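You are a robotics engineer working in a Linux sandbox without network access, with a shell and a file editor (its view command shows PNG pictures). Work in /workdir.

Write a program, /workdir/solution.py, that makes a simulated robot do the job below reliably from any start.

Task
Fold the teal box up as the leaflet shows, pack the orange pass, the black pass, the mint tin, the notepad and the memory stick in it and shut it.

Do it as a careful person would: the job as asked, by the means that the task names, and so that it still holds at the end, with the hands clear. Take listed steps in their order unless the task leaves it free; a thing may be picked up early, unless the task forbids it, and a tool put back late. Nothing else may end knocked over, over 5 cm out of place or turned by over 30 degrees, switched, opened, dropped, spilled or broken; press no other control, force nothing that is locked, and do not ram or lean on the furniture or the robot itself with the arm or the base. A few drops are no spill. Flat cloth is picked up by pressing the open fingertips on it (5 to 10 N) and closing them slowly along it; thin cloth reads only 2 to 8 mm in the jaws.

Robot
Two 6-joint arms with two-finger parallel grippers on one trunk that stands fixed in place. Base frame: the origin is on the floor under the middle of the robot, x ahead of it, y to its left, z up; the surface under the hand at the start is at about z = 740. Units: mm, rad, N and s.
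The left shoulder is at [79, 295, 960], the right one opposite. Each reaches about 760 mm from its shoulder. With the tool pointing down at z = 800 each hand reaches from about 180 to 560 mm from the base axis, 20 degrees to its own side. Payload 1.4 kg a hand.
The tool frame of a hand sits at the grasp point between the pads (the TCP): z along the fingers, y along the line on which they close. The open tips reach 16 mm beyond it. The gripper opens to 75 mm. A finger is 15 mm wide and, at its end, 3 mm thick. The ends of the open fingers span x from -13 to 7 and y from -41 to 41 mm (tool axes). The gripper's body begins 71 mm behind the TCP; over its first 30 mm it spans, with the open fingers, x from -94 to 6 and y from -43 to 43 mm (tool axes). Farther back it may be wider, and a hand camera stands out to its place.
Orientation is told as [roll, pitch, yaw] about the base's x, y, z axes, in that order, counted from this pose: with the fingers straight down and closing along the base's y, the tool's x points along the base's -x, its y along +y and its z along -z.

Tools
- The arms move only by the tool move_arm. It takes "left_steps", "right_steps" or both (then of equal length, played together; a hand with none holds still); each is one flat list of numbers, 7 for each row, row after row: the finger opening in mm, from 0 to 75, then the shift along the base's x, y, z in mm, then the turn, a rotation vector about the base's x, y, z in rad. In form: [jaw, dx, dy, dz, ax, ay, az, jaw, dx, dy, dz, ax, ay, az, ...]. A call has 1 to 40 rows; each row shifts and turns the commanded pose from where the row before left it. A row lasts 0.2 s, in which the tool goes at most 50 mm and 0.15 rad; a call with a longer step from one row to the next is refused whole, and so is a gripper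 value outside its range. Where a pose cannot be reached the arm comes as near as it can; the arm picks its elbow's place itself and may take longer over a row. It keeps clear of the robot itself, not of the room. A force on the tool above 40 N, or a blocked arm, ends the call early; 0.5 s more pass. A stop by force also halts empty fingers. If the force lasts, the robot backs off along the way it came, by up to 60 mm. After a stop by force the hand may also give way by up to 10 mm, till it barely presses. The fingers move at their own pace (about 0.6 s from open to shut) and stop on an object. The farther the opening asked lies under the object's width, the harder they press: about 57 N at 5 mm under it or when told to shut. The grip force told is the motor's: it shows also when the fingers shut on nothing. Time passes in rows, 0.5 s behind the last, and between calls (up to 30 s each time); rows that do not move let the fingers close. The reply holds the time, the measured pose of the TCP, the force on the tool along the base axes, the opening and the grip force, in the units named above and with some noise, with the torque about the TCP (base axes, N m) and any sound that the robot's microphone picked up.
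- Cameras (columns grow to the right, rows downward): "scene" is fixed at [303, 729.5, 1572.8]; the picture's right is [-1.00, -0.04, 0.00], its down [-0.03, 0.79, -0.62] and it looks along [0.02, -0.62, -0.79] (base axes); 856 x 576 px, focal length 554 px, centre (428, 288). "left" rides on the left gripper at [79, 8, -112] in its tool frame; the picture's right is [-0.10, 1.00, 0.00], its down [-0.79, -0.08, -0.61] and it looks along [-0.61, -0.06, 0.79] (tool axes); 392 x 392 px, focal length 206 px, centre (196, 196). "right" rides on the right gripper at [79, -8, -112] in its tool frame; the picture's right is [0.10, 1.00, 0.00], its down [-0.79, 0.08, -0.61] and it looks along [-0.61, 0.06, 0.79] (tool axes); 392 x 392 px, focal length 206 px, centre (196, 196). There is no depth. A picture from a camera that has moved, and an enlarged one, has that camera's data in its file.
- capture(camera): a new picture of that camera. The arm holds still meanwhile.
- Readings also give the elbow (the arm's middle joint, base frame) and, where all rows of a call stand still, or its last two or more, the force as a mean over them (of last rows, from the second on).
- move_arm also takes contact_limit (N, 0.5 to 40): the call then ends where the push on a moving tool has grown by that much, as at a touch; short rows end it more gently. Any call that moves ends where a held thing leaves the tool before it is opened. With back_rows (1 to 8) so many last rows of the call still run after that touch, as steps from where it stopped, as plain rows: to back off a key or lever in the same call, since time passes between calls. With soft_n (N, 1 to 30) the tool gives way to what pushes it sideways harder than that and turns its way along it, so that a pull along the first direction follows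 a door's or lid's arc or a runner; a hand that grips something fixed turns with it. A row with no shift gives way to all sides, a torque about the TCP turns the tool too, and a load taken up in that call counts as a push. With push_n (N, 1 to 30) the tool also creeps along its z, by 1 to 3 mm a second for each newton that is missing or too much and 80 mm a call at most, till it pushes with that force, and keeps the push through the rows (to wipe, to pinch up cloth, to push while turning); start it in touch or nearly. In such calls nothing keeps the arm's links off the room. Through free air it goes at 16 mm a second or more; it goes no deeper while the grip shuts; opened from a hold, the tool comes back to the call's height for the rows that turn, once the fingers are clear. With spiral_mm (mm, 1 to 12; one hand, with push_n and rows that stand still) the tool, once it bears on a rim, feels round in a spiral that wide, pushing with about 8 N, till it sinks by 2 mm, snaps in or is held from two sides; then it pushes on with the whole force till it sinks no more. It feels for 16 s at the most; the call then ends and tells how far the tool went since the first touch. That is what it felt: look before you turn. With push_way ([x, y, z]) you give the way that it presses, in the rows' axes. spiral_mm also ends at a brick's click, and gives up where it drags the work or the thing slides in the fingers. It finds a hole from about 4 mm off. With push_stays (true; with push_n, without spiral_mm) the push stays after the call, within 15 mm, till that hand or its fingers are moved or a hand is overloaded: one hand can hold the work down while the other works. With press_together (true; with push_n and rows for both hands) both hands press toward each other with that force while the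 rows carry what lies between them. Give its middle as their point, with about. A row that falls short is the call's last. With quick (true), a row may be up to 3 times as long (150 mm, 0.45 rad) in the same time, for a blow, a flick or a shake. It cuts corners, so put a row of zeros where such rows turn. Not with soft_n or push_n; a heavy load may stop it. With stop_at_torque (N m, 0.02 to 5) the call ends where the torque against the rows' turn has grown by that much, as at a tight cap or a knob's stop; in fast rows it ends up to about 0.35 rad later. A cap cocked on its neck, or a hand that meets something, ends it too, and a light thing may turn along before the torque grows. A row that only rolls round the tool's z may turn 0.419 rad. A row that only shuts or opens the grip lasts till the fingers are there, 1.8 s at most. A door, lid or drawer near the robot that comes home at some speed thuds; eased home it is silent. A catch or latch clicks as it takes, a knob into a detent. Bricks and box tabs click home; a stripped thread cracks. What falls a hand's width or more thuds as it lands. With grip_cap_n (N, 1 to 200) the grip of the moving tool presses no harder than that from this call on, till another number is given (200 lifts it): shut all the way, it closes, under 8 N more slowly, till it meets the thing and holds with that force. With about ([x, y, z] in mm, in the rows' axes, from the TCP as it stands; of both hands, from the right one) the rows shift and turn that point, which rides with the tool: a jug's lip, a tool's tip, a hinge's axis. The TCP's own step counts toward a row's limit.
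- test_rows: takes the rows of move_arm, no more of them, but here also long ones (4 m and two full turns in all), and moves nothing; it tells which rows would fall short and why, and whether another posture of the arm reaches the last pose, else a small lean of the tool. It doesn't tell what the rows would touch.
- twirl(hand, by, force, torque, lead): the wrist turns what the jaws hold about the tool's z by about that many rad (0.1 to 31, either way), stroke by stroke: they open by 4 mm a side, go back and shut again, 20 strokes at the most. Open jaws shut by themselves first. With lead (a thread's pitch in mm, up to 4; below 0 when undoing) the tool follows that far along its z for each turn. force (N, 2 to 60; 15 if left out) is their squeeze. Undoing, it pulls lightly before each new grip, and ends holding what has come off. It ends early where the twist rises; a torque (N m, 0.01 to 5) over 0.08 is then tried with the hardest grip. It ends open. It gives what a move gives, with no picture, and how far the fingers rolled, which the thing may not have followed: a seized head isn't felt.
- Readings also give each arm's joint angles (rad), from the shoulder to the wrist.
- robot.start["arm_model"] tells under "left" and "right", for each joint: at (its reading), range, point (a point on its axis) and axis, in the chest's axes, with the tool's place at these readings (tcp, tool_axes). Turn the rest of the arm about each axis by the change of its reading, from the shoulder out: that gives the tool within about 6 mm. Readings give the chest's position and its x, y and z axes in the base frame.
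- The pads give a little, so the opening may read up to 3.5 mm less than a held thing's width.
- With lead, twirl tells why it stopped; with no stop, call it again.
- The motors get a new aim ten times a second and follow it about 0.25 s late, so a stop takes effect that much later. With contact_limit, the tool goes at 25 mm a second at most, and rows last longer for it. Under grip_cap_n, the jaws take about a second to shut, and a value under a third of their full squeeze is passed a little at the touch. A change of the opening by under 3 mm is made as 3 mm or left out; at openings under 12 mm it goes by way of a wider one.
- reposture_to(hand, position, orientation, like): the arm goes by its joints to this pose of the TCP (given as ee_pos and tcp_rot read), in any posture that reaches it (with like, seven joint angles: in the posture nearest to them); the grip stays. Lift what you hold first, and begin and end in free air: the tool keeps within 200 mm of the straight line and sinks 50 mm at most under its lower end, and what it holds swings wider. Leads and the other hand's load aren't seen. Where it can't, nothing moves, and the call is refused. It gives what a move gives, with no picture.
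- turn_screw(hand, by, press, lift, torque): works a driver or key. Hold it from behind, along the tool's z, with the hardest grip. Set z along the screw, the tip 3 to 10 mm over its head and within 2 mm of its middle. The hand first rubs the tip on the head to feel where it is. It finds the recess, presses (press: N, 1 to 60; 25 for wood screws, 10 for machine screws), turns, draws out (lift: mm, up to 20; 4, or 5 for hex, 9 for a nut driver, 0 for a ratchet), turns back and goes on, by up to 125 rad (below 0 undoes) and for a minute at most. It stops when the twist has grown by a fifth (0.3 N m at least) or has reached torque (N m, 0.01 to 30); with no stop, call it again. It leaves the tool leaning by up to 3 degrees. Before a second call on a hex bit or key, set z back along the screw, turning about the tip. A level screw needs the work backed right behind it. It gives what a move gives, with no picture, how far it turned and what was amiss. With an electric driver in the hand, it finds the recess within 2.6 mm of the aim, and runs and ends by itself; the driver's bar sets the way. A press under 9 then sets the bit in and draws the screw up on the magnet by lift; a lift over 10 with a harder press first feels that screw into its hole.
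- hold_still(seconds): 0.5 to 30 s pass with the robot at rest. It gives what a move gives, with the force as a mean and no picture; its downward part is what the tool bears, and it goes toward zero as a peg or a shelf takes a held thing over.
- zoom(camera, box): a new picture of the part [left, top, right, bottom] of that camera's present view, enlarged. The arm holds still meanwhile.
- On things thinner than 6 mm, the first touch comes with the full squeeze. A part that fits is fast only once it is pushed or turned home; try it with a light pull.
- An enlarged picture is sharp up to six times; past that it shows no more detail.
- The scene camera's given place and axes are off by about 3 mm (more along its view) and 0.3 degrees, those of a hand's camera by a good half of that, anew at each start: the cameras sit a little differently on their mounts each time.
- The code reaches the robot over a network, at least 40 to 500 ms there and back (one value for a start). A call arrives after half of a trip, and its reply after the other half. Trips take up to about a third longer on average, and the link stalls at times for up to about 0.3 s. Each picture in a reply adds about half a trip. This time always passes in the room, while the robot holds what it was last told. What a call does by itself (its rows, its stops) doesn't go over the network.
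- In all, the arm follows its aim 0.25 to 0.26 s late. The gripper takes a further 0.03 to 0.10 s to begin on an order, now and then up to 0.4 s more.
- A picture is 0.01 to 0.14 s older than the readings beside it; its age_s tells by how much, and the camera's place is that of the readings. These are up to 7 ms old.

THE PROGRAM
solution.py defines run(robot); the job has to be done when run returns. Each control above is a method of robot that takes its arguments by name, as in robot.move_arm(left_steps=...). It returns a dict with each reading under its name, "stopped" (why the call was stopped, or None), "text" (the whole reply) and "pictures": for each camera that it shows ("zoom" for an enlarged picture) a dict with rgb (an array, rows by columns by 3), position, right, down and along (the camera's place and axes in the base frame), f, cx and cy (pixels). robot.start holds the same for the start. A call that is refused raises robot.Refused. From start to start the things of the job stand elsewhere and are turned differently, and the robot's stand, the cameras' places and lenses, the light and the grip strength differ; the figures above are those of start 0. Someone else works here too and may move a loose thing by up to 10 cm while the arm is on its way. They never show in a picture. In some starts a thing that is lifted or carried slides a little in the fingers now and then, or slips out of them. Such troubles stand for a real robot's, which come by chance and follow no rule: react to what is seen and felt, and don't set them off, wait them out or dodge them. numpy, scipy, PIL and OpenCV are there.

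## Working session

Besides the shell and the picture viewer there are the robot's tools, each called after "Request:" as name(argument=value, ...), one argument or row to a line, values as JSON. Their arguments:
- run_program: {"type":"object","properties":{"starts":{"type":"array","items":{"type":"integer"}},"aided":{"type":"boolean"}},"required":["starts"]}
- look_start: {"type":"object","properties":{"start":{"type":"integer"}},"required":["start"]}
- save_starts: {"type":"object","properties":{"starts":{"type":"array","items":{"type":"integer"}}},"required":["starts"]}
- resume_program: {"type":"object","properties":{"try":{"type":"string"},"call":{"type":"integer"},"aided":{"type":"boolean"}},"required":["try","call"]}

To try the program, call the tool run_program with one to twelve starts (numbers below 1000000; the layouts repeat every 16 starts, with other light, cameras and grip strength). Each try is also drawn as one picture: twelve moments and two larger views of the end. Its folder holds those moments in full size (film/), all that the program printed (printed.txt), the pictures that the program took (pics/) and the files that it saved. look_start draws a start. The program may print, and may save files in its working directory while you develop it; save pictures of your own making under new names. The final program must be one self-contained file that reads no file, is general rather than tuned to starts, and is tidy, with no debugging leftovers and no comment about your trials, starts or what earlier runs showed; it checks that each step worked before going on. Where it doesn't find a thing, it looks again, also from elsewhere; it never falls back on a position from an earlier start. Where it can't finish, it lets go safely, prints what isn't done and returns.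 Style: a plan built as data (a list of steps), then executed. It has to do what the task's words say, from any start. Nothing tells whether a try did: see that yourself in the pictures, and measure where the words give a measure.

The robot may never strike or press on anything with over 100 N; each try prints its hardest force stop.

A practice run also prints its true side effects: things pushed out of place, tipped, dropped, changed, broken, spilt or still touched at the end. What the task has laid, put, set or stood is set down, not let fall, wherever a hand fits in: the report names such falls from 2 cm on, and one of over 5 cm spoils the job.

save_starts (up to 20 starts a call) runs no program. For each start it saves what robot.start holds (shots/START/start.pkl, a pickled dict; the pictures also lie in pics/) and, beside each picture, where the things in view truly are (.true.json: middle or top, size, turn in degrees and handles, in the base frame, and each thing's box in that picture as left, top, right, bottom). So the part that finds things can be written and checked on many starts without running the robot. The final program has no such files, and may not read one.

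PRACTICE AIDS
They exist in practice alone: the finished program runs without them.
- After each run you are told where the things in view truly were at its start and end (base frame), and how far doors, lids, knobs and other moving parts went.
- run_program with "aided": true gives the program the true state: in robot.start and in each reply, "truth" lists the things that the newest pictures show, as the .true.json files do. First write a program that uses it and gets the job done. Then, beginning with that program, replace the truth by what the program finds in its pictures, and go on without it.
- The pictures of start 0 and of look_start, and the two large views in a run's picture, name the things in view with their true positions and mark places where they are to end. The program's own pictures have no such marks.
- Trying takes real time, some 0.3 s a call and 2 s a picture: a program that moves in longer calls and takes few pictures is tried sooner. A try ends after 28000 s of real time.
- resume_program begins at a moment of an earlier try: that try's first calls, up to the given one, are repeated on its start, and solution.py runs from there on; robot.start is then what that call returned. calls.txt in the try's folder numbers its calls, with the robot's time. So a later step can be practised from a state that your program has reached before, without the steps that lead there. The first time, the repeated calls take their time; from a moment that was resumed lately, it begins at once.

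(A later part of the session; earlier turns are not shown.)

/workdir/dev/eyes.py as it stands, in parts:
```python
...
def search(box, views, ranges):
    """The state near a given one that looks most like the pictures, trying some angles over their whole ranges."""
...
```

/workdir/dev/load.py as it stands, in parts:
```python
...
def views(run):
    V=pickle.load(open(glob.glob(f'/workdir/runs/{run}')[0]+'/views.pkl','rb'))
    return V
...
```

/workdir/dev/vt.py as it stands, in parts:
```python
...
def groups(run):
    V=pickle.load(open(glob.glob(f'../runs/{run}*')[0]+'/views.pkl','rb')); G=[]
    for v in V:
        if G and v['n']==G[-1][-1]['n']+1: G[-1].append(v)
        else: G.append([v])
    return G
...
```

```bash
cd /workdir/dev; for s in 59 63; do echo == $s; sed -n '/STEP 36/,$p' ../runs/089_start$s/log.txt | cut -c1-170; done; for s in 59 64 66 70; do echo == $s; grep -B5 -A3 'STOP' ../runs/089_start$s/log.txt | cut -c1-170; done
```

```text
== 59
[712] STEP 36 Shut lid t 1510 cpu 111
[712]  settle [1.0] l(-90, 32, 0, 0) r(90, 0, 0) 
[717]  see lrs 374/512 394,-44,0 e1,-1,0 l0,2,1 r1,-3,1
[721]   swing [394.0, -48.0] t0 Lid58 Lw90 Rw93 Fl79 T90 [ 1.  2. -0.]
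[724]  see lrs 172/248 394,-44,0 e1,4,0 l0,1,1 r0,-4,-3 Lid60~0(58)
[726]   tuck [394.0, -48.0] t0 Lid64 Lw90 Rw93 Fl79 T90 [2. 1. 4.] [ 1. -1. -0.]
[727]   tuck [394.0, -48.0] t0 Lid70 Lw90 Rw93 Fl108 T90 [ 2. -0.  4.] [ 1. -3. -2.]
[728]   tuck [394.0, -47.0] t0 Lid76 Lw90 Rw93 Fl107 T90 [ 2. -2.  3.] [ 3. -3. -0.]
[729]   tuck [394.0, -46.0] t0 Lid79 Lw90 Rw93 Fl105 T90 [ 2. -2.  2.] [ 1. -3. -1.]
[730]   tuck [394.0, -45.0] t0 Lid84 Lw90 Rw93 Fl99 T90 [ 2. -2.  3.] [ 3. -2.  2.]
[733]   91 [394.0, -45.0] t0 B88 Lid94 Lw90 Rw93 Fl86 T90 [2. 0. 4.]
[739]  see lrs 274/479 394,-44,0 e1,-2,0 l0,2,1 r0,-1,-2 B159~0 B103~1 Lid56~1(94)!
[739]  settle [-1.0] 
[739] TROUBLE the arms have no room
[748]  see lrs 333/476 394,-44,0 e1,-2,0 l-1,4,0 r2,-5,0 B164~19 B95~1 Lid69~19(94)!
[750]  see lrsr 270/536 394,-42,0 e1,-1,0 l0,3,0 r-1,-4,1 r1,0,1 B123~1(182)! B95~2(88) Lid28~2(94)!
[750] route -0.64
[753]  see lrsrl 319/671 395,-42,0 e2,-1,0 l0,2,0 r0,-4,1 r2,0,2 l-3,0,0 B123~1(182)! B94~1(88) Lid29~2(94)!
[756]  see lrsrlr 621/856 394,-43,0 e2,-2,0 l-1,6,0 r1,-5,1 r3,-1,-1 l-3,0,4 r-1,-4,2 B180~6(182) B92~1(88) Lid88~6(94)
[757] END cpu 121 clock 1619.5
== 63
[811] STEP 36 Shut lid t 1585 cpu 139
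[811]  settle [1.0] l(-90, 32, 0, 0) r(90, 0, 0) 
[816]  see lrs 348/577 403,-46,10 e4,1,0 l0,1,2 r2,-2,2
[820]   swing [394.0, -48.0] t0 Lid56 Lw91 Rw92 Fl77 T85 [ 0.  3. -4.]
[823]  see lrs 90/127 404,-47,10 e5,5,0 l0,2,0 r1,-4,-3 Lid58~1(57)
[825]   tuck [394.0, -48.0] t0 Lid62 Lw91 Rw92 Fl77 T85 [ 0.  1. -3.] [2. 2. 3.]
[826]   tuck [394.0, -48.0] t0 Lid63 Lw91 Rw92 Fl111 T85 [ 1. -0. -6.] [ 3. -2.  2.]
[827]   tuck [394.0, -48.0] t0 Lid67 Lw91 Rw92 Fl109 T85 [ 1.  0. -8.] [ 3. -1.  3.]
[828]   tuck [394.0, -48.0] t0 Lid71 Lw91 Rw92 Fl109 T85 [ 1.  1. -7.] [ 4. -3.  4.]
[829]   tuck [394.0, -48.0] t0 Lid74 Lw91 Rw92 Fl104 T85 [  1.   0. -12.] [3. 1. 8.]
[830]   more [394.0, -48.0] t0 Lid74 Lw91 Rw92 Fl108 T85 [  1.   0. -12.] [2. 2. 8.]
[831]   more [394.0, -48.0] t0 Lid74 Lw91 Rw92 Fl113 T85 [  1.   0. -12.] [2. 2. 7.]
[832]   more [394.0, -48.0] t0 Lid74 Lw91 Rw92 Fl119 T85 [  1.   0. -12.] [2. 1. 7.]
[833]   more [394.0, -48.0] t0 Lid74 Lw91 Rw92 Fl125 T85 [  1.   0. -12.] [3. 0. 6.]
[839]  see lrs 234/450 402,-53,11 e2,0,0 l-1,2,0 r3,-2,0 B98~0 B51~0 Lid46~1(44)
[839]  settle [1.0] l(-90, 32, 0, 0) r(90, 0, 0) 
[844]  see lrs 255/456 403,-53,11 e3,0,0 l-1,1,0 r2,-1,1
[847]   swing [396.0, -54.0] t0 Lid59 Lw91 Rw92 Fl76 T85 [ 2. -2.  2.]
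[850]  see lrs 99/141 406,-52,10 e5,5,0 l0,2,1 r0,-2,-2 Lid58~0(59) Lw85~3(91)
[852]   tuck [396.0, -54.0] t0 Lid64 Lw91 Rw92 Fl76 T85 [ 0. -0.  0.] [2. 1. 0.]
[853]   tuck [396.0, -53.0] t0 Lid70 Lw91 Rw92 Fl103 T85 [-0. -2. -2.] [ 4. -2. -1.]
[854]   tuck [396.0, -53.0] t0 Lid74 Lw91 Rw92 Fl105 T85 [-0. -0. -2.] [ 3. -1. -0.]
[855]   tuck [395.0, -52.0] t0 Lid78 Lw91 Rw92 Fl104 T85 [-0. -1. -3.] [ 4. -2.  1.]
[856]   tuck [394.0, -50.0] t0 Lid83 Lw91 Rw92 Fl96 T85 [ 1. -1.  0.] [ 4. -2.  1.]
[859]   91 [394.0, -50.0] t0 B88 Lid94 Lw91 Rw92 Fl86 T85 [ 2. -1.  4.]
[864]  see lrs 403/563 403,-50,10 e4,0,0 l-1,4,2 r3,-3,1 B191~3(182)! B92~2(88) Lid99~4(94) Fl91~3(86)
[866]  see lrsr 399/610 399,-50,10 e0,0,0 l0,3,0 r1,-4,1 r-1,0,4 B180~2(182) B87~1(88) Lid93~2(94) Fl91~3(86)
[868] END cpu 147 clock 1706.2
== 59
[452]   stand 2.3 56 54.9 14.2 [ 1.  1. -2.] [3.9, -1.2, 20.6]
[455]   lift 56 54.9 45.8 41.6 34.0 G 2.0
[459]  see ls 228/313 341,-33,4 e1,0,0 l0,0,1 Rw34~1(33)
[459]  settle [1.0] l(-90, 0, 0) 
[465]   stand 3.2 51 48.1 2.1 [ 2.  1. -2.] [4.7, -1.4, 21.4]
[468] STOP stopped in row 7 (left hand): the force on the tool passed its limit at 40 N (the readings are from after the stop); the commanded pose is now the measured one
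[468] TROUBLE an arm was stopped (stopped in row 7 (left hand): the force on the tool passed its limit at 40 N (the readings are from after the stop); the commanded pose 
[476]  see ls 208/252 336,-31,4 e1,1,0 l1,0,2 Rw55~1(56)
[476]  settle [0.98] l(-90, 0, -20) 
== 64
[174]   stand 3.1 66 61.6 10.1 [-1. -3. -5.] [0.7, -1.9, 24.2]
[175]   lift 66 61.6 52.1 G 0.0
[179]  see rs 99/101 358,-129,-3 e0,-1,0 r0,0,0 Rs10~3(12)
[179]  settle [0.7] r(-90, 0, -20) 
[185]   stand 2.4 66 65.0 11.9 [ 1. -1. -4.] [3.3, -0.9, 21.4]
[189] STOP stopped in row 8 (right hand): the force on the tool passed its limit at 40 N (the readings are from after the stop); the commanded pose is now the measured on
[189] TROUBLE an arm was stopped (stopped in row 8 (right hand): the force on the tool passed its limit at 40 N (the readings are from after the stop); the commanded pose
[197]  see rs 98/101 340,-125,-5 e0,0,0 r0,1,0 Rs25~4(26)
[197]  settle [0.96] r(90, 0, -40) 
== 66
[108]   stand 3.9 66 66.4 13.5 [ 2.  0. -2.] [6.2, 1.8, 22.1]
[113]   lift 66 66.4 64.4 60.2 51.1 42.7 34.4 G 0.1
[117]  see rs 233/239 354,-111,-8 e0,0,0 r0,0,0 Rs38~1(38)
[117]  settle [0.98] r(90, 0, -20) 
[123]   stand 3.1 55 51.9 1.2 [ 1. -2. -1.] [5.3, 1.2, 21.2]
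[125] STOP stopped in row 7 (right hand): the force on the tool passed its limit at 40 N (the readings are from after the stop); the commanded pose is now the measured on
[125] TROUBLE an arm was stopped (stopped in row 7 (right hand): the force on the tool passed its limit at 40 N (the readings are from after the stop); the commanded pose
[133]  see rs 77/214 359,-106,-4 e20,9,0 r0,0,0 Rs59~5(70)!
[135]  see rsr 220/344 356,-113,-4 e13,1,0 r-2,0,-1 r9,1,0 Rs60~2(60)
== 70
[177]  see ls 252/286 413,58,18 e0,0,0 l0,0,0 Rs41~1(41)
[179]  see lsl 308/343 414,58,18 e0,0,0 l0,0,0 l-1,0,0 Rs41~1(41)
[179]  settle [0.63] l(-90, -12, 40) 
[182]  see ls 257/291 413,58,18 e0,0,0 l0,0,0
[187]   stand 2.8 54 51.0 0.0 [2. 1. 2.] [5.8, -0.1, 19.8]
[189] STOP stopped in row 7 (left hand): the force on the tool passed its limit at 40 N (the readings are from after the stop); the commanded pose is now the measured one
[189] TROUBLE an arm was stopped (stopped in row 7 (left hand): the force on the tool passed its limit at 40 N (the readings are from after the stop); the commanded pose 
[191] ADRIFT 4 4
[200]  see ls 64/205 432,59,17 e27,4,2 l0,0,0 Rs69~4(64)
```

```bash
cd /workdir/dev; ls ../runs/088_start48 ../runs/084_start48 ../runs/089_start65| head -40 | tr '\n' ' '; echo; for s in 56 64 65 66 68 70 74 76 78; do echo == $s; sed -n '/  91 /,$p' ../runs/089_start$s/log.txt | grep see | cut -c1-150; done; for s in 65 76 70; do echo == $s; sed -n '/STEP 13/,/STEP 14/p' ../runs/089_start$s/log.txt | grep -v "settle\|route"| sed 's/see.* T/T/' | cut -c1-110; done
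```

```text
../runs/084_start48: calls.pkl calls.txt ck_15.pkl ck_16.pkl ck_17.pkl ck_18.pkl ck_19.pkl ck_2.pkl ck_21.pkl ck_22.pkl ck_23.pkl ck_24.pkl ck_25.pkl ck_26.pkl ck_27.pkl ck_28.pkl ck_29.pkl ck_3.pkl ck_30.pkl ck_4.pkl ck_5.pkl film.png log.txt printed.txt solution.py  ../runs/088_start48: calls.pkl calls.txt film.png log.txt printed.txt solution.py views.pkl  ../runs/089_start65: calls.pkl calls.txt film.png 
== 56
[791]  see lrs 396/510 379,-44,-8 e2,0,0 l0,6,1 r1,-3,1 B181~1 B89~0 Lid92~1(94) Fl91~3(86)
== 64
[898]  see lrs 277/429 364,-63,-1 e2,-3,0 l0,4,0 r0,-2,-2 B184~2(181) B102~1(88)! Lid83~3(93)!
== 65
[883]  see lrs 353/446 377,-37,-15 e1,2,0 l2,3,-2 r0,-3,1 B180~0 B90~0 Lid91~0(93)
[885]  see lrsl 448/564 377,-38,-15 e1,0,0 l2,3,-2 r0,-3,1 l-1,1,3 B180~0(181) B89~0(88) Lid91~1(93)
== 66
[830]  see lrs 318/479 409,-66,10 e6,3,0 l1,6,-1 r4,-2,0 B185~12 B95~2 Lid90~12(92)
[832]  see lrsr 435/594 409,-65,10 e6,2,0 l1,6,-1 r2,-4,1 r2,0,2 B181~1(180) B89~0(88) Lid92~1(92)
== 68
[1003]  see lrs 344/433 404,-11,-17 e5,0,0 l4,4,-2 r1,-6,1 B180~0 B89~0 Lid91~0(94)
[1005]  see lrsl 447/561 405,-11,-17 e5,-2,0 l4,5,-2 r1,-7,2 l-2,1,2 B180~0(182) B89~0(88) Lid91~0(94) Rb91~3(96)
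== 70
[1001]  see lrs 348/467 396,-15,-20 e2,2,0 l1,0,0 r-1,-2,1 B181~1 B89~0 Lid91~1(94) Fl91~3(86)
== 74
[881]  see lrs 385/528 361,92,179 e7,-2,0 l3,3,1 r1,-5,1 B193~2 B90~0 Lid103~3(94)!
== 76
[899]  see lrs 376/506 361,-63,-1 e2,1,0 l-2,3,1 r2,-3,1 B181~2 B93~2 Lid88~3(94) Fl91~3(86)
== 78
[858]  see lrs 287/392 337,-23,-14 e0,0,0 l0,1,0 r2,-3,-1 B180~0 B100~1 Lid79~1(92)!
== 65
[284] STEP 13 Fold wall top t 629 cpu 60
[284]  slide 1.0 l(-60, 200, 0, 0, 0) r(-55, -45, 0, 0, 0)
[293]  see lrs 294/389 377,-30,-10 e0,0,0 l0,2,0 r0,-1,0
[297]  see rs 199/289 377,-30,-10 e0,0,0 r0,1,0
[304]   stand 3.7 71 67.8 0.1 [ 6.  2. -3.] [-2.3, 1.9, 29.4]
[305]   stand 3.7 71 64.3 3.0 [ 7.  4. -2.] [-0.9, 0.6, 29.0]
[306]   stand 3.7 71 61.5 7.9 [ 7.  5. -2.] [-1.2, -1.6, 29.3]
[307]   lift 71 61.5 54.8 G 6.1
[311]  T3~3(1)
[319]   stand 2.5 71 68.7 0.0 [ 5.  2. -3.] [-2.0, 2.1, 28.0]
[320]   stand 2.5 71 64.7 7.5 [ 6.  4. -2.] [-2.5, -0.9, 28.5]
[321]   lift 71 64.7 58.2 G 6.8
[325]  T5~3(3)
[333]   stand 2.4 71 68.7 1.2 [ 6.  2. -3.] [-2.0, 1.1, 29.5]
[334]   stand 2.4 71 65.9 6.8 [ 7.  4. -3.] [-1.6, -0.2, 29.6]
[335]   lift 71 65.9 59.0 G 6.6
[339]  T7~3(4)
[346]   stand 3.2 71 68.7 0.1 [ 6.  2. -3.] [-2.0, 1.7, 28.4]
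[347]   stand 3.2 71 65.3 7.1 [ 6.  4. -2.] [-2.7, -2.2, 30.0]
[348]   lift 71 65.3 57.5 G 6.6
[352]  T8~3(6)
[360]   stand 2.7 70 67.0 0.4 [ 3. -1. -3.] [-2.1, -2.5, 26.1]
[363]   lift 70 67.0 58.8 58.8 52.9 G 14.7
[367]  T10~3(7)
[374]   stand 5.1 70 68.7 0.1 [ 4. -0. -3.] [-2.9, -3.8, 26.6]
[377]   lift 70 68.7 60.9 60.3 54.2 G 6.1
[381]  T10~3(8)
[388]   stand 1.4 70 66.6 5.2 [ 4. -1. -4.] [-2.8, -1.8, 24.9]
[392]   lift 70 66.6 57.5 55.2 55.0 51.9 G 9.3
[396]  T12~3(9)
[404]   stand 3.7 70 66.4 3.5 [ 4. -1. -4.] [-2.6, -2.6, 26.3]
[408]   lift 70 66.4 57.3 55.0 54.8 50.2 G 12.3
[412]  T15~3(13)
[419]   stand 1.7 69 67.0 6.2 [ 2. -0. -4.] [-2.8, -2.8, 23.9]
[423]   lift 69 67.0 57.5 52.7 52.5 46.6 G 11.4
[427]  T23~3(22)
[435]   stand 3.0 66 63.0 0.1 [ 3. -1. -4.] [-2.6, -3.9, 24.5]
[438]   lift 66 63.0 54.4 52.7 44.5 G 6.3
[442]  T25~3(23)
[449]   stand 2.0 66 63.4 3.5 [ 2. -0. -4.] [-3.4, -3.0, 27.1]
[452]   lift 66 63.4 54.0 52.1 44.1 G 5.5
[456]  T27~3(25)
[463]   stand 1.7 65 62.2 1.3 [ 2. -1. -4.] [-2.7, -3.2, 25.9]
[466]   lift 65 62.2 51.4 23.5 14.9 G 0.0
[470]  T51~2(50)
[470] STEP 14 Push left front ear t 965 cpu 78
== 76
[298] STEP 13 Fold wall top t 600 cpu 70
[298]  slide 1.0 l(-60, 200, 45, 0, 0) r(0, -45, 0, 0, 0)
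[311]  see lrs 318/361 394,-149,-14 e1,0,0 l0,0,-1 r0,-1,1
[311]  slide 1.0 l(-60, 200, 0, 0, 0) r(-55, -45, 0, 0, 0)
[323]  see lrs 375/425 400,-147,-17 e1,0,0 l0,-1,-1 r-1,0,0
[323]  slide 1.0 l(-60, 200, 0, 0, 0) r(-55, -45, 0, 0, 0)
[335]  see lrs 317/428 401,-149,-18 e3,0,0 l1,-2,-1 r-6,3,1
[339]  see rs 316/343 398,-148,-18 e1,0,0 r0,0,0
[345]   stand 1.8 71 67.8 0.8 [ 3.  2. -6.] [0.0, 1.8, 28.1]
[346]   stand 1.8 71 66.2 8.7 [ 3.  3. -5.] [-3.5, 0.8, 27.6]
[347]   lift 71 66.2 57.0 G 0.0
[351]  T5~3(1)
[358]   stand 5.6 71 67.8 0.1 [ 4.  1. -5.] [-2.4, 4.6, 27.8]
[359]   stand 5.6 71 65.6 4.3 [ 4.  3. -5.] [-0.8, 0.7, 27.4]
[360]   lift 71 65.6 58.2 G 4.2
[364]  T7~3(2)
[371]   stand 3.4 71 67.8 0.0 [ 3.  2. -5.] [-0.8, 2.3, 28.6]
[372]   stand 3.4 71 65.3 3.9 [ 4.  4. -5.] [-2.0, 0.8, 28.8]
[373]   stand 3.4 71 63.4 10.8 [ 5.  5. -4.] [-3.5, -0.6, 27.9]
[374]   lift 71 63.4 53.4 G 0.0
[378]  T6~3(3)
[385]   stand 2.8 71 68.2 0.1 [ 4.  2. -5.] [-1.2, 3.7, 27.8]
[386]   stand 2.8 71 64.6 5.0 [ 5.  5. -5.] [-0.9, 0.6, 28.2]
[387]   lift 71 64.6 57.3 G 5.8
[391]  T7~3(3)
[398]   stand 3.4 71 68.2 0.0 [ 5.  1. -5.] [-1.8, 3.3, 29.0]
[399]   stand 3.4 71 65.0 0.1 [ 6.  4. -4.] [-2.7, 1.5, 28.3]
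[400]   stand 3.4 71 62.7 4.6 [ 7.  6. -4.] [-2.7, 0.5, 27.7]
[401]   lift 71 62.7 53.8 G 1.5
[405]  T8~3(4)
[412]   stand 3.7 70 66.9 0.0 [ 5.  2. -5.] [-1.4, 3.8, 29.6]
[413]   stand 3.7 70 63.7 0.1 [ 6.  5. -4.] [-1.8, 1.6, 30.0]
[414]   stand 3.7 70 61.4 4.0 [ 7.  7. -4.] [-3.1, 0.5, 30.1]
[415]   lift 70 61.4 53.8 G 0.3
[419]  T8~3(4)
[427]   stand 0.9 70 68.5 8.4 [ 3.  2. -5.] [-3.5, -0.5, 25.5]
[430]   lift 70 68.5 59.5 58.9 51.8 G 11.2
[434]  T8~3(4)
[441]   stand 1.3 70 68.5 9.4 [ 2.  1. -4.] [-1.4, -0.1, 23.4]
[444]   lift 70 68.5 59.8 59.2 51.8 G 12.1
[448]  T11~3(6)
[455]   stand 2.2 70 65.9 1.5 [ 4.  0. -5.] [-1.4, 0.6, 23.7]
[459]   lift 70 65.9 57.3 55.4 55.4 51.8 G 11.8
[463]  T12~3(8)
[471]   stand 4.1 70 68.2 0.2 [ 3.  0. -6.] [-2.4, 1.7, 23.8]
[475]   lift 70 68.2 58.6 55.0 54.7 51.2 G 11.5
[479]  T14~3(11)
[486]   stand 3.2 69 67.2 10.1 [ 2. -0. -5.] [-4.0, -0.9, 23.7]
[490]   lift 69 67.2 57.9 49.9 48.6 43.5 G 9.4
[494]  T24~3(23)
[502]   stand 3.5 66 63.7 5.1 [ 2.  0. -5.] [-3.2, -0.7, 23.7]
[505]   lift 66 63.7 54.1 23.7 14.7 G 0.1
[509]  T51~1(50)
[509] STEP 14 Push left front ear t 921 cpu 95
== 70
[403] STEP 13 Fold wall top t 828 cpu 78
[403]  slide 1.0 l(0, 200, 0, 0, 0) r(0, -45, 0, 0, 0)
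[413]  see lrs 330/358 395,-20,-9 e1,-1,0 l1,0,-1 r0,1,0 Rf94~1(89)
[417]  see rs 301/334 396,-19,-9 e1,0,0 r0,0,0
[424]   stand 2.3 71 68.0 0.1 [ 4.  2. -2.] [-2.9, 0.9, 29.0]
[425]   stand 2.3 71 65.1 6.0 [ 5.  4. -2.] [-2.7, -0.2, 28.7]
[426]   lift 71 65.1 57.3 G 7.0
[430]  T6~3(2)
[438]   stand 1.9 71 68.2 0.1 [ 4.  2. -3.] [-4.6, 1.1, 30.2]
[439]   stand 1.9 71 65.7 2.2 [ 6.  5. -2.] [-2.5, -0.2, 29.9]
[440]   stand 1.9 71 62.2 7.7 [ 5.  5. -2.] [-3.5, -2.6, 29.7]
[441]   lift 71 62.2 55.4 G 6.5
[445]  T7~3(4)
[453]   stand 2.5 71 68.3 0.1 [ 6.  2. -2.] [-3.5, 2.8, 30.2]
[454]   stand 2.5 71 65.9 4.4 [ 6.  5. -1.] [-2.8, 1.0, 30.9]
[455]   lift 71 65.9 58.5 G 6.6
[459]  T9~3(5)
[467]   stand 0.9 70 67.1 6.0 [ 5. -0. -4.] [-1.4, -1.2, 25.2]
[470]   lift 70 67.1 59.5 59.4 53.8 G 7.5
[474]  T9~3(6)
[482]   stand 2.4 70 67.2 5.9 [ 2.  1. -5.] [-2.1, -1.4, 24.8]
[487]   lift 70 67.2 58.1 56.6 55.4 55.4 53.5 G 8.7
[491]  T10~3(7)
[499]   stand 1.9 70 66.2 3.2 [ 2.  0. -4.] [-0.8, -0.3, 24.5]
[504]   lift 70 66.2 57.5 56.3 54.3 54.0 50.5 G 13.1
[508]  T14~3(11)
[515]   stand 2.3 69 66.6 5.8 [ 2.  1. -4.] [-2.3, -1.4, 24.6]
[519]   lift 69 66.6 57.8 50.8 50.4 43.5 G 10.4
[523]  T24~3(22)
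[531]   stand 2.1 66 63.3 3.3 [ 2.  1. -4.] [-1.8, -2.4, 25.3]
[534]   lift 66 63.3 53.5 51.9 45.4 G 8.8
[538]  T25~2(24)
[545]   stand 1.4 66 63.1 4.2 [ 3.  0. -4.] [-2.4, -2.9, 25.3]
[548]   lift 66 63.1 53.8 51.9 44.2 G 7.5
[552]  T26~2(25)
[560]   stand 4.1 65 62.6 4.9 [ 2.  0. -3.] [-2.6, -2.9, 24.4]
[563]   lift 65 62.6 53.1 23.7 14.3 G 0.1
[567]  T52~2(50)
[567] STEP 14 Push left front ear t 1109 cpu 95
```

```bash
cd /workdir/dev; cat calls.py; python calls.py 089_start59 465 468; python calls.py 089_start64 185 189;  python calls.py 089_start66 123 125; python calls.py 089_start70 187 189
```

```text
import sys,pickle,glob,numpy as np
from geo import *
np.set_printoptions(precision=1,suppress=True,linewidth=200)
d=glob.glob(f'/workdir/runs/{sys.argv[1]}*')[0]
a,b=(int(sys.argv[2]),int(sys.argv[3])) if len(sys.argv)>3 else (0,9999)
for n,name,kw,r in pickle.load(open(d+'/calls.pkl','rb')):
    if not a<=n<=b or name in('capture','zoom'): continue
    s=f"{n} t{r.get('clock')}"
    for h in HANDS:
        if h+'_steps' in kw:
            R=np.array(kw[h+'_steps']).reshape(-1,7)
            s+=f" {h[0].upper()}x{len(R)} d{R[:,1:4].sum(0)} ->{np.array(r[h+'_ee_pos'])} F{np.array(r[h+'_contact_force'])} w{r[h+'_grip_width']} q{np.round(np.degrees(r[h+'_joint angles']))[Chain.USED].astype(int)}"
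    extra=[l for l in r['text'].split('\n') if not l.startswith(('left_','right_','clock','chest')) and 'joints allow' not in l]
    print(s,*extra)
465 t975.6 Lx7 d[-10.5   4.  -39.6] ->[428.2 199.3 754.6] F[ 4.7 -1.4 21.4] w48.1 q[ 21  45  95  42  89 -60]
466 t979.2 Lx14 d[ 5.3 -1.1 -1.4] ->[426.6 199.2 755.5] F[-0.8  0.1 21.6] w38.4 q[ 21  46  95  42  90 -60]
467 t981.3 Lx6 d[-21.2  -1.3   4.9] ->[415.2 197.7 756.1] F[ 1.4 -0.2 22.2] w16.7 q[ 22  43  99  39  89 -59]
468 t983.7 Lx7 d[-45.6  16.   -2.9] ->[410.3 198.6 759.1] F[-0.5 -0.3  1.3] w8.6 q[ 28  30 129  -2 104 -56] stops so far: 1, the hardest at 40 N stopped in row 7 (left hand): the force on the tool passed its limit at 40 N (the readings are from after the stop); the commanded pose is now the measured one
185 t300.1 Rx7 d[-12.7 -17.1 -53.1] ->[ 475.  -152.6  754.4] F[ 3.3 -0.9 21.4] w65.0 q[ 14  54  79  53  91 101]
186 t303.7 Rx14 d[ 6.9 -2.   1.2] ->[ 476.  -152.4  754.3] F[-1.6 -2.2 21.1] w62.4 q[ 14  54  79  52  91 101]
187 t307.8 Rx14 d[-1.9 -0.1  0.2] ->[ 475.9 -152.1  754.6] F[ 1.4 -0.7 20.7] w55.6 q[ 14  53  79  52  91 101]
188 t311.4 Rx14 d[-4.9 -0.2  0.6] ->[ 473.9 -152.   754.4] F[ 4.4  0.1 20.2] w46.4 q[ 14  53  81  51  91 101]
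189 t313.9 Rx8 d[-27.7   2.5   3.6] ->[ 475.3 -150.6  756.6] F[-1.1 -1.7  4. ] w37.0 q[ 15  49  87  44  91 102] stops so far: 1, the hardest at 40 N stopped in row 8 (right hand): the force on the tool passed its limit at 40 N (the readings are from after the stop); the commanded pose is now the measured one
123 t248.8 Rx7 d[-13.3  -7.5 -50.5] ->[ 469.8 -134.   756.7] F[ 5.3  1.2 21.2] w51.9 q[ 27  56  74  51  91 -58]
124 t252.0 Rx9 d[-18.5   2.2   3.4] ->[ 453.6 -131.4  757.7] F[ 1.8 -0.9 20.8] w16.7 q[ 28  53  80  47  90 -57]
125 t254.8 Rx7 d[-38.9 -13.5   3.7] ->[ 448.4 -130.1  767.6] F[3.  1.8 0.5] w8.4 q[ 36  39 113   5 111 -53] stops so far: 1, the hardest at 40 N stopped in row 7 (right hand): the force on the tool passed its limit at 40 N (the readings are from after the stop); the commanded pose is now the measured one
187 t336.8 Lx7 d[-31.5  21.2 -56.5] ->[504.6 118.2 755.3] F[ 5.8 -0.1 19.8] w51.0 q[ 23  57  72  43  81 -50]
188 t339.8 Lx9 d[-17.2  -3.4   3.7] ->[489.8 112.2 756.8] F[ 3.6  0.5 20.3] w16.4 q[ 24  53  78  39  81 -48]
189 t342.2 Lx7 d[-37.1   5.1   1.3] ->[485.7 108.3 770. ] F[ 0.4 -0.2  0.8] w7.6 q[ 33  41 109  -1 104 -46] stops so far: 1, the hardest at 40 N stopped in row 7 (left hand): the force on the tool passed its limit at 40 N (the readings are from after the stop); the commanded pose is now the measured one
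```

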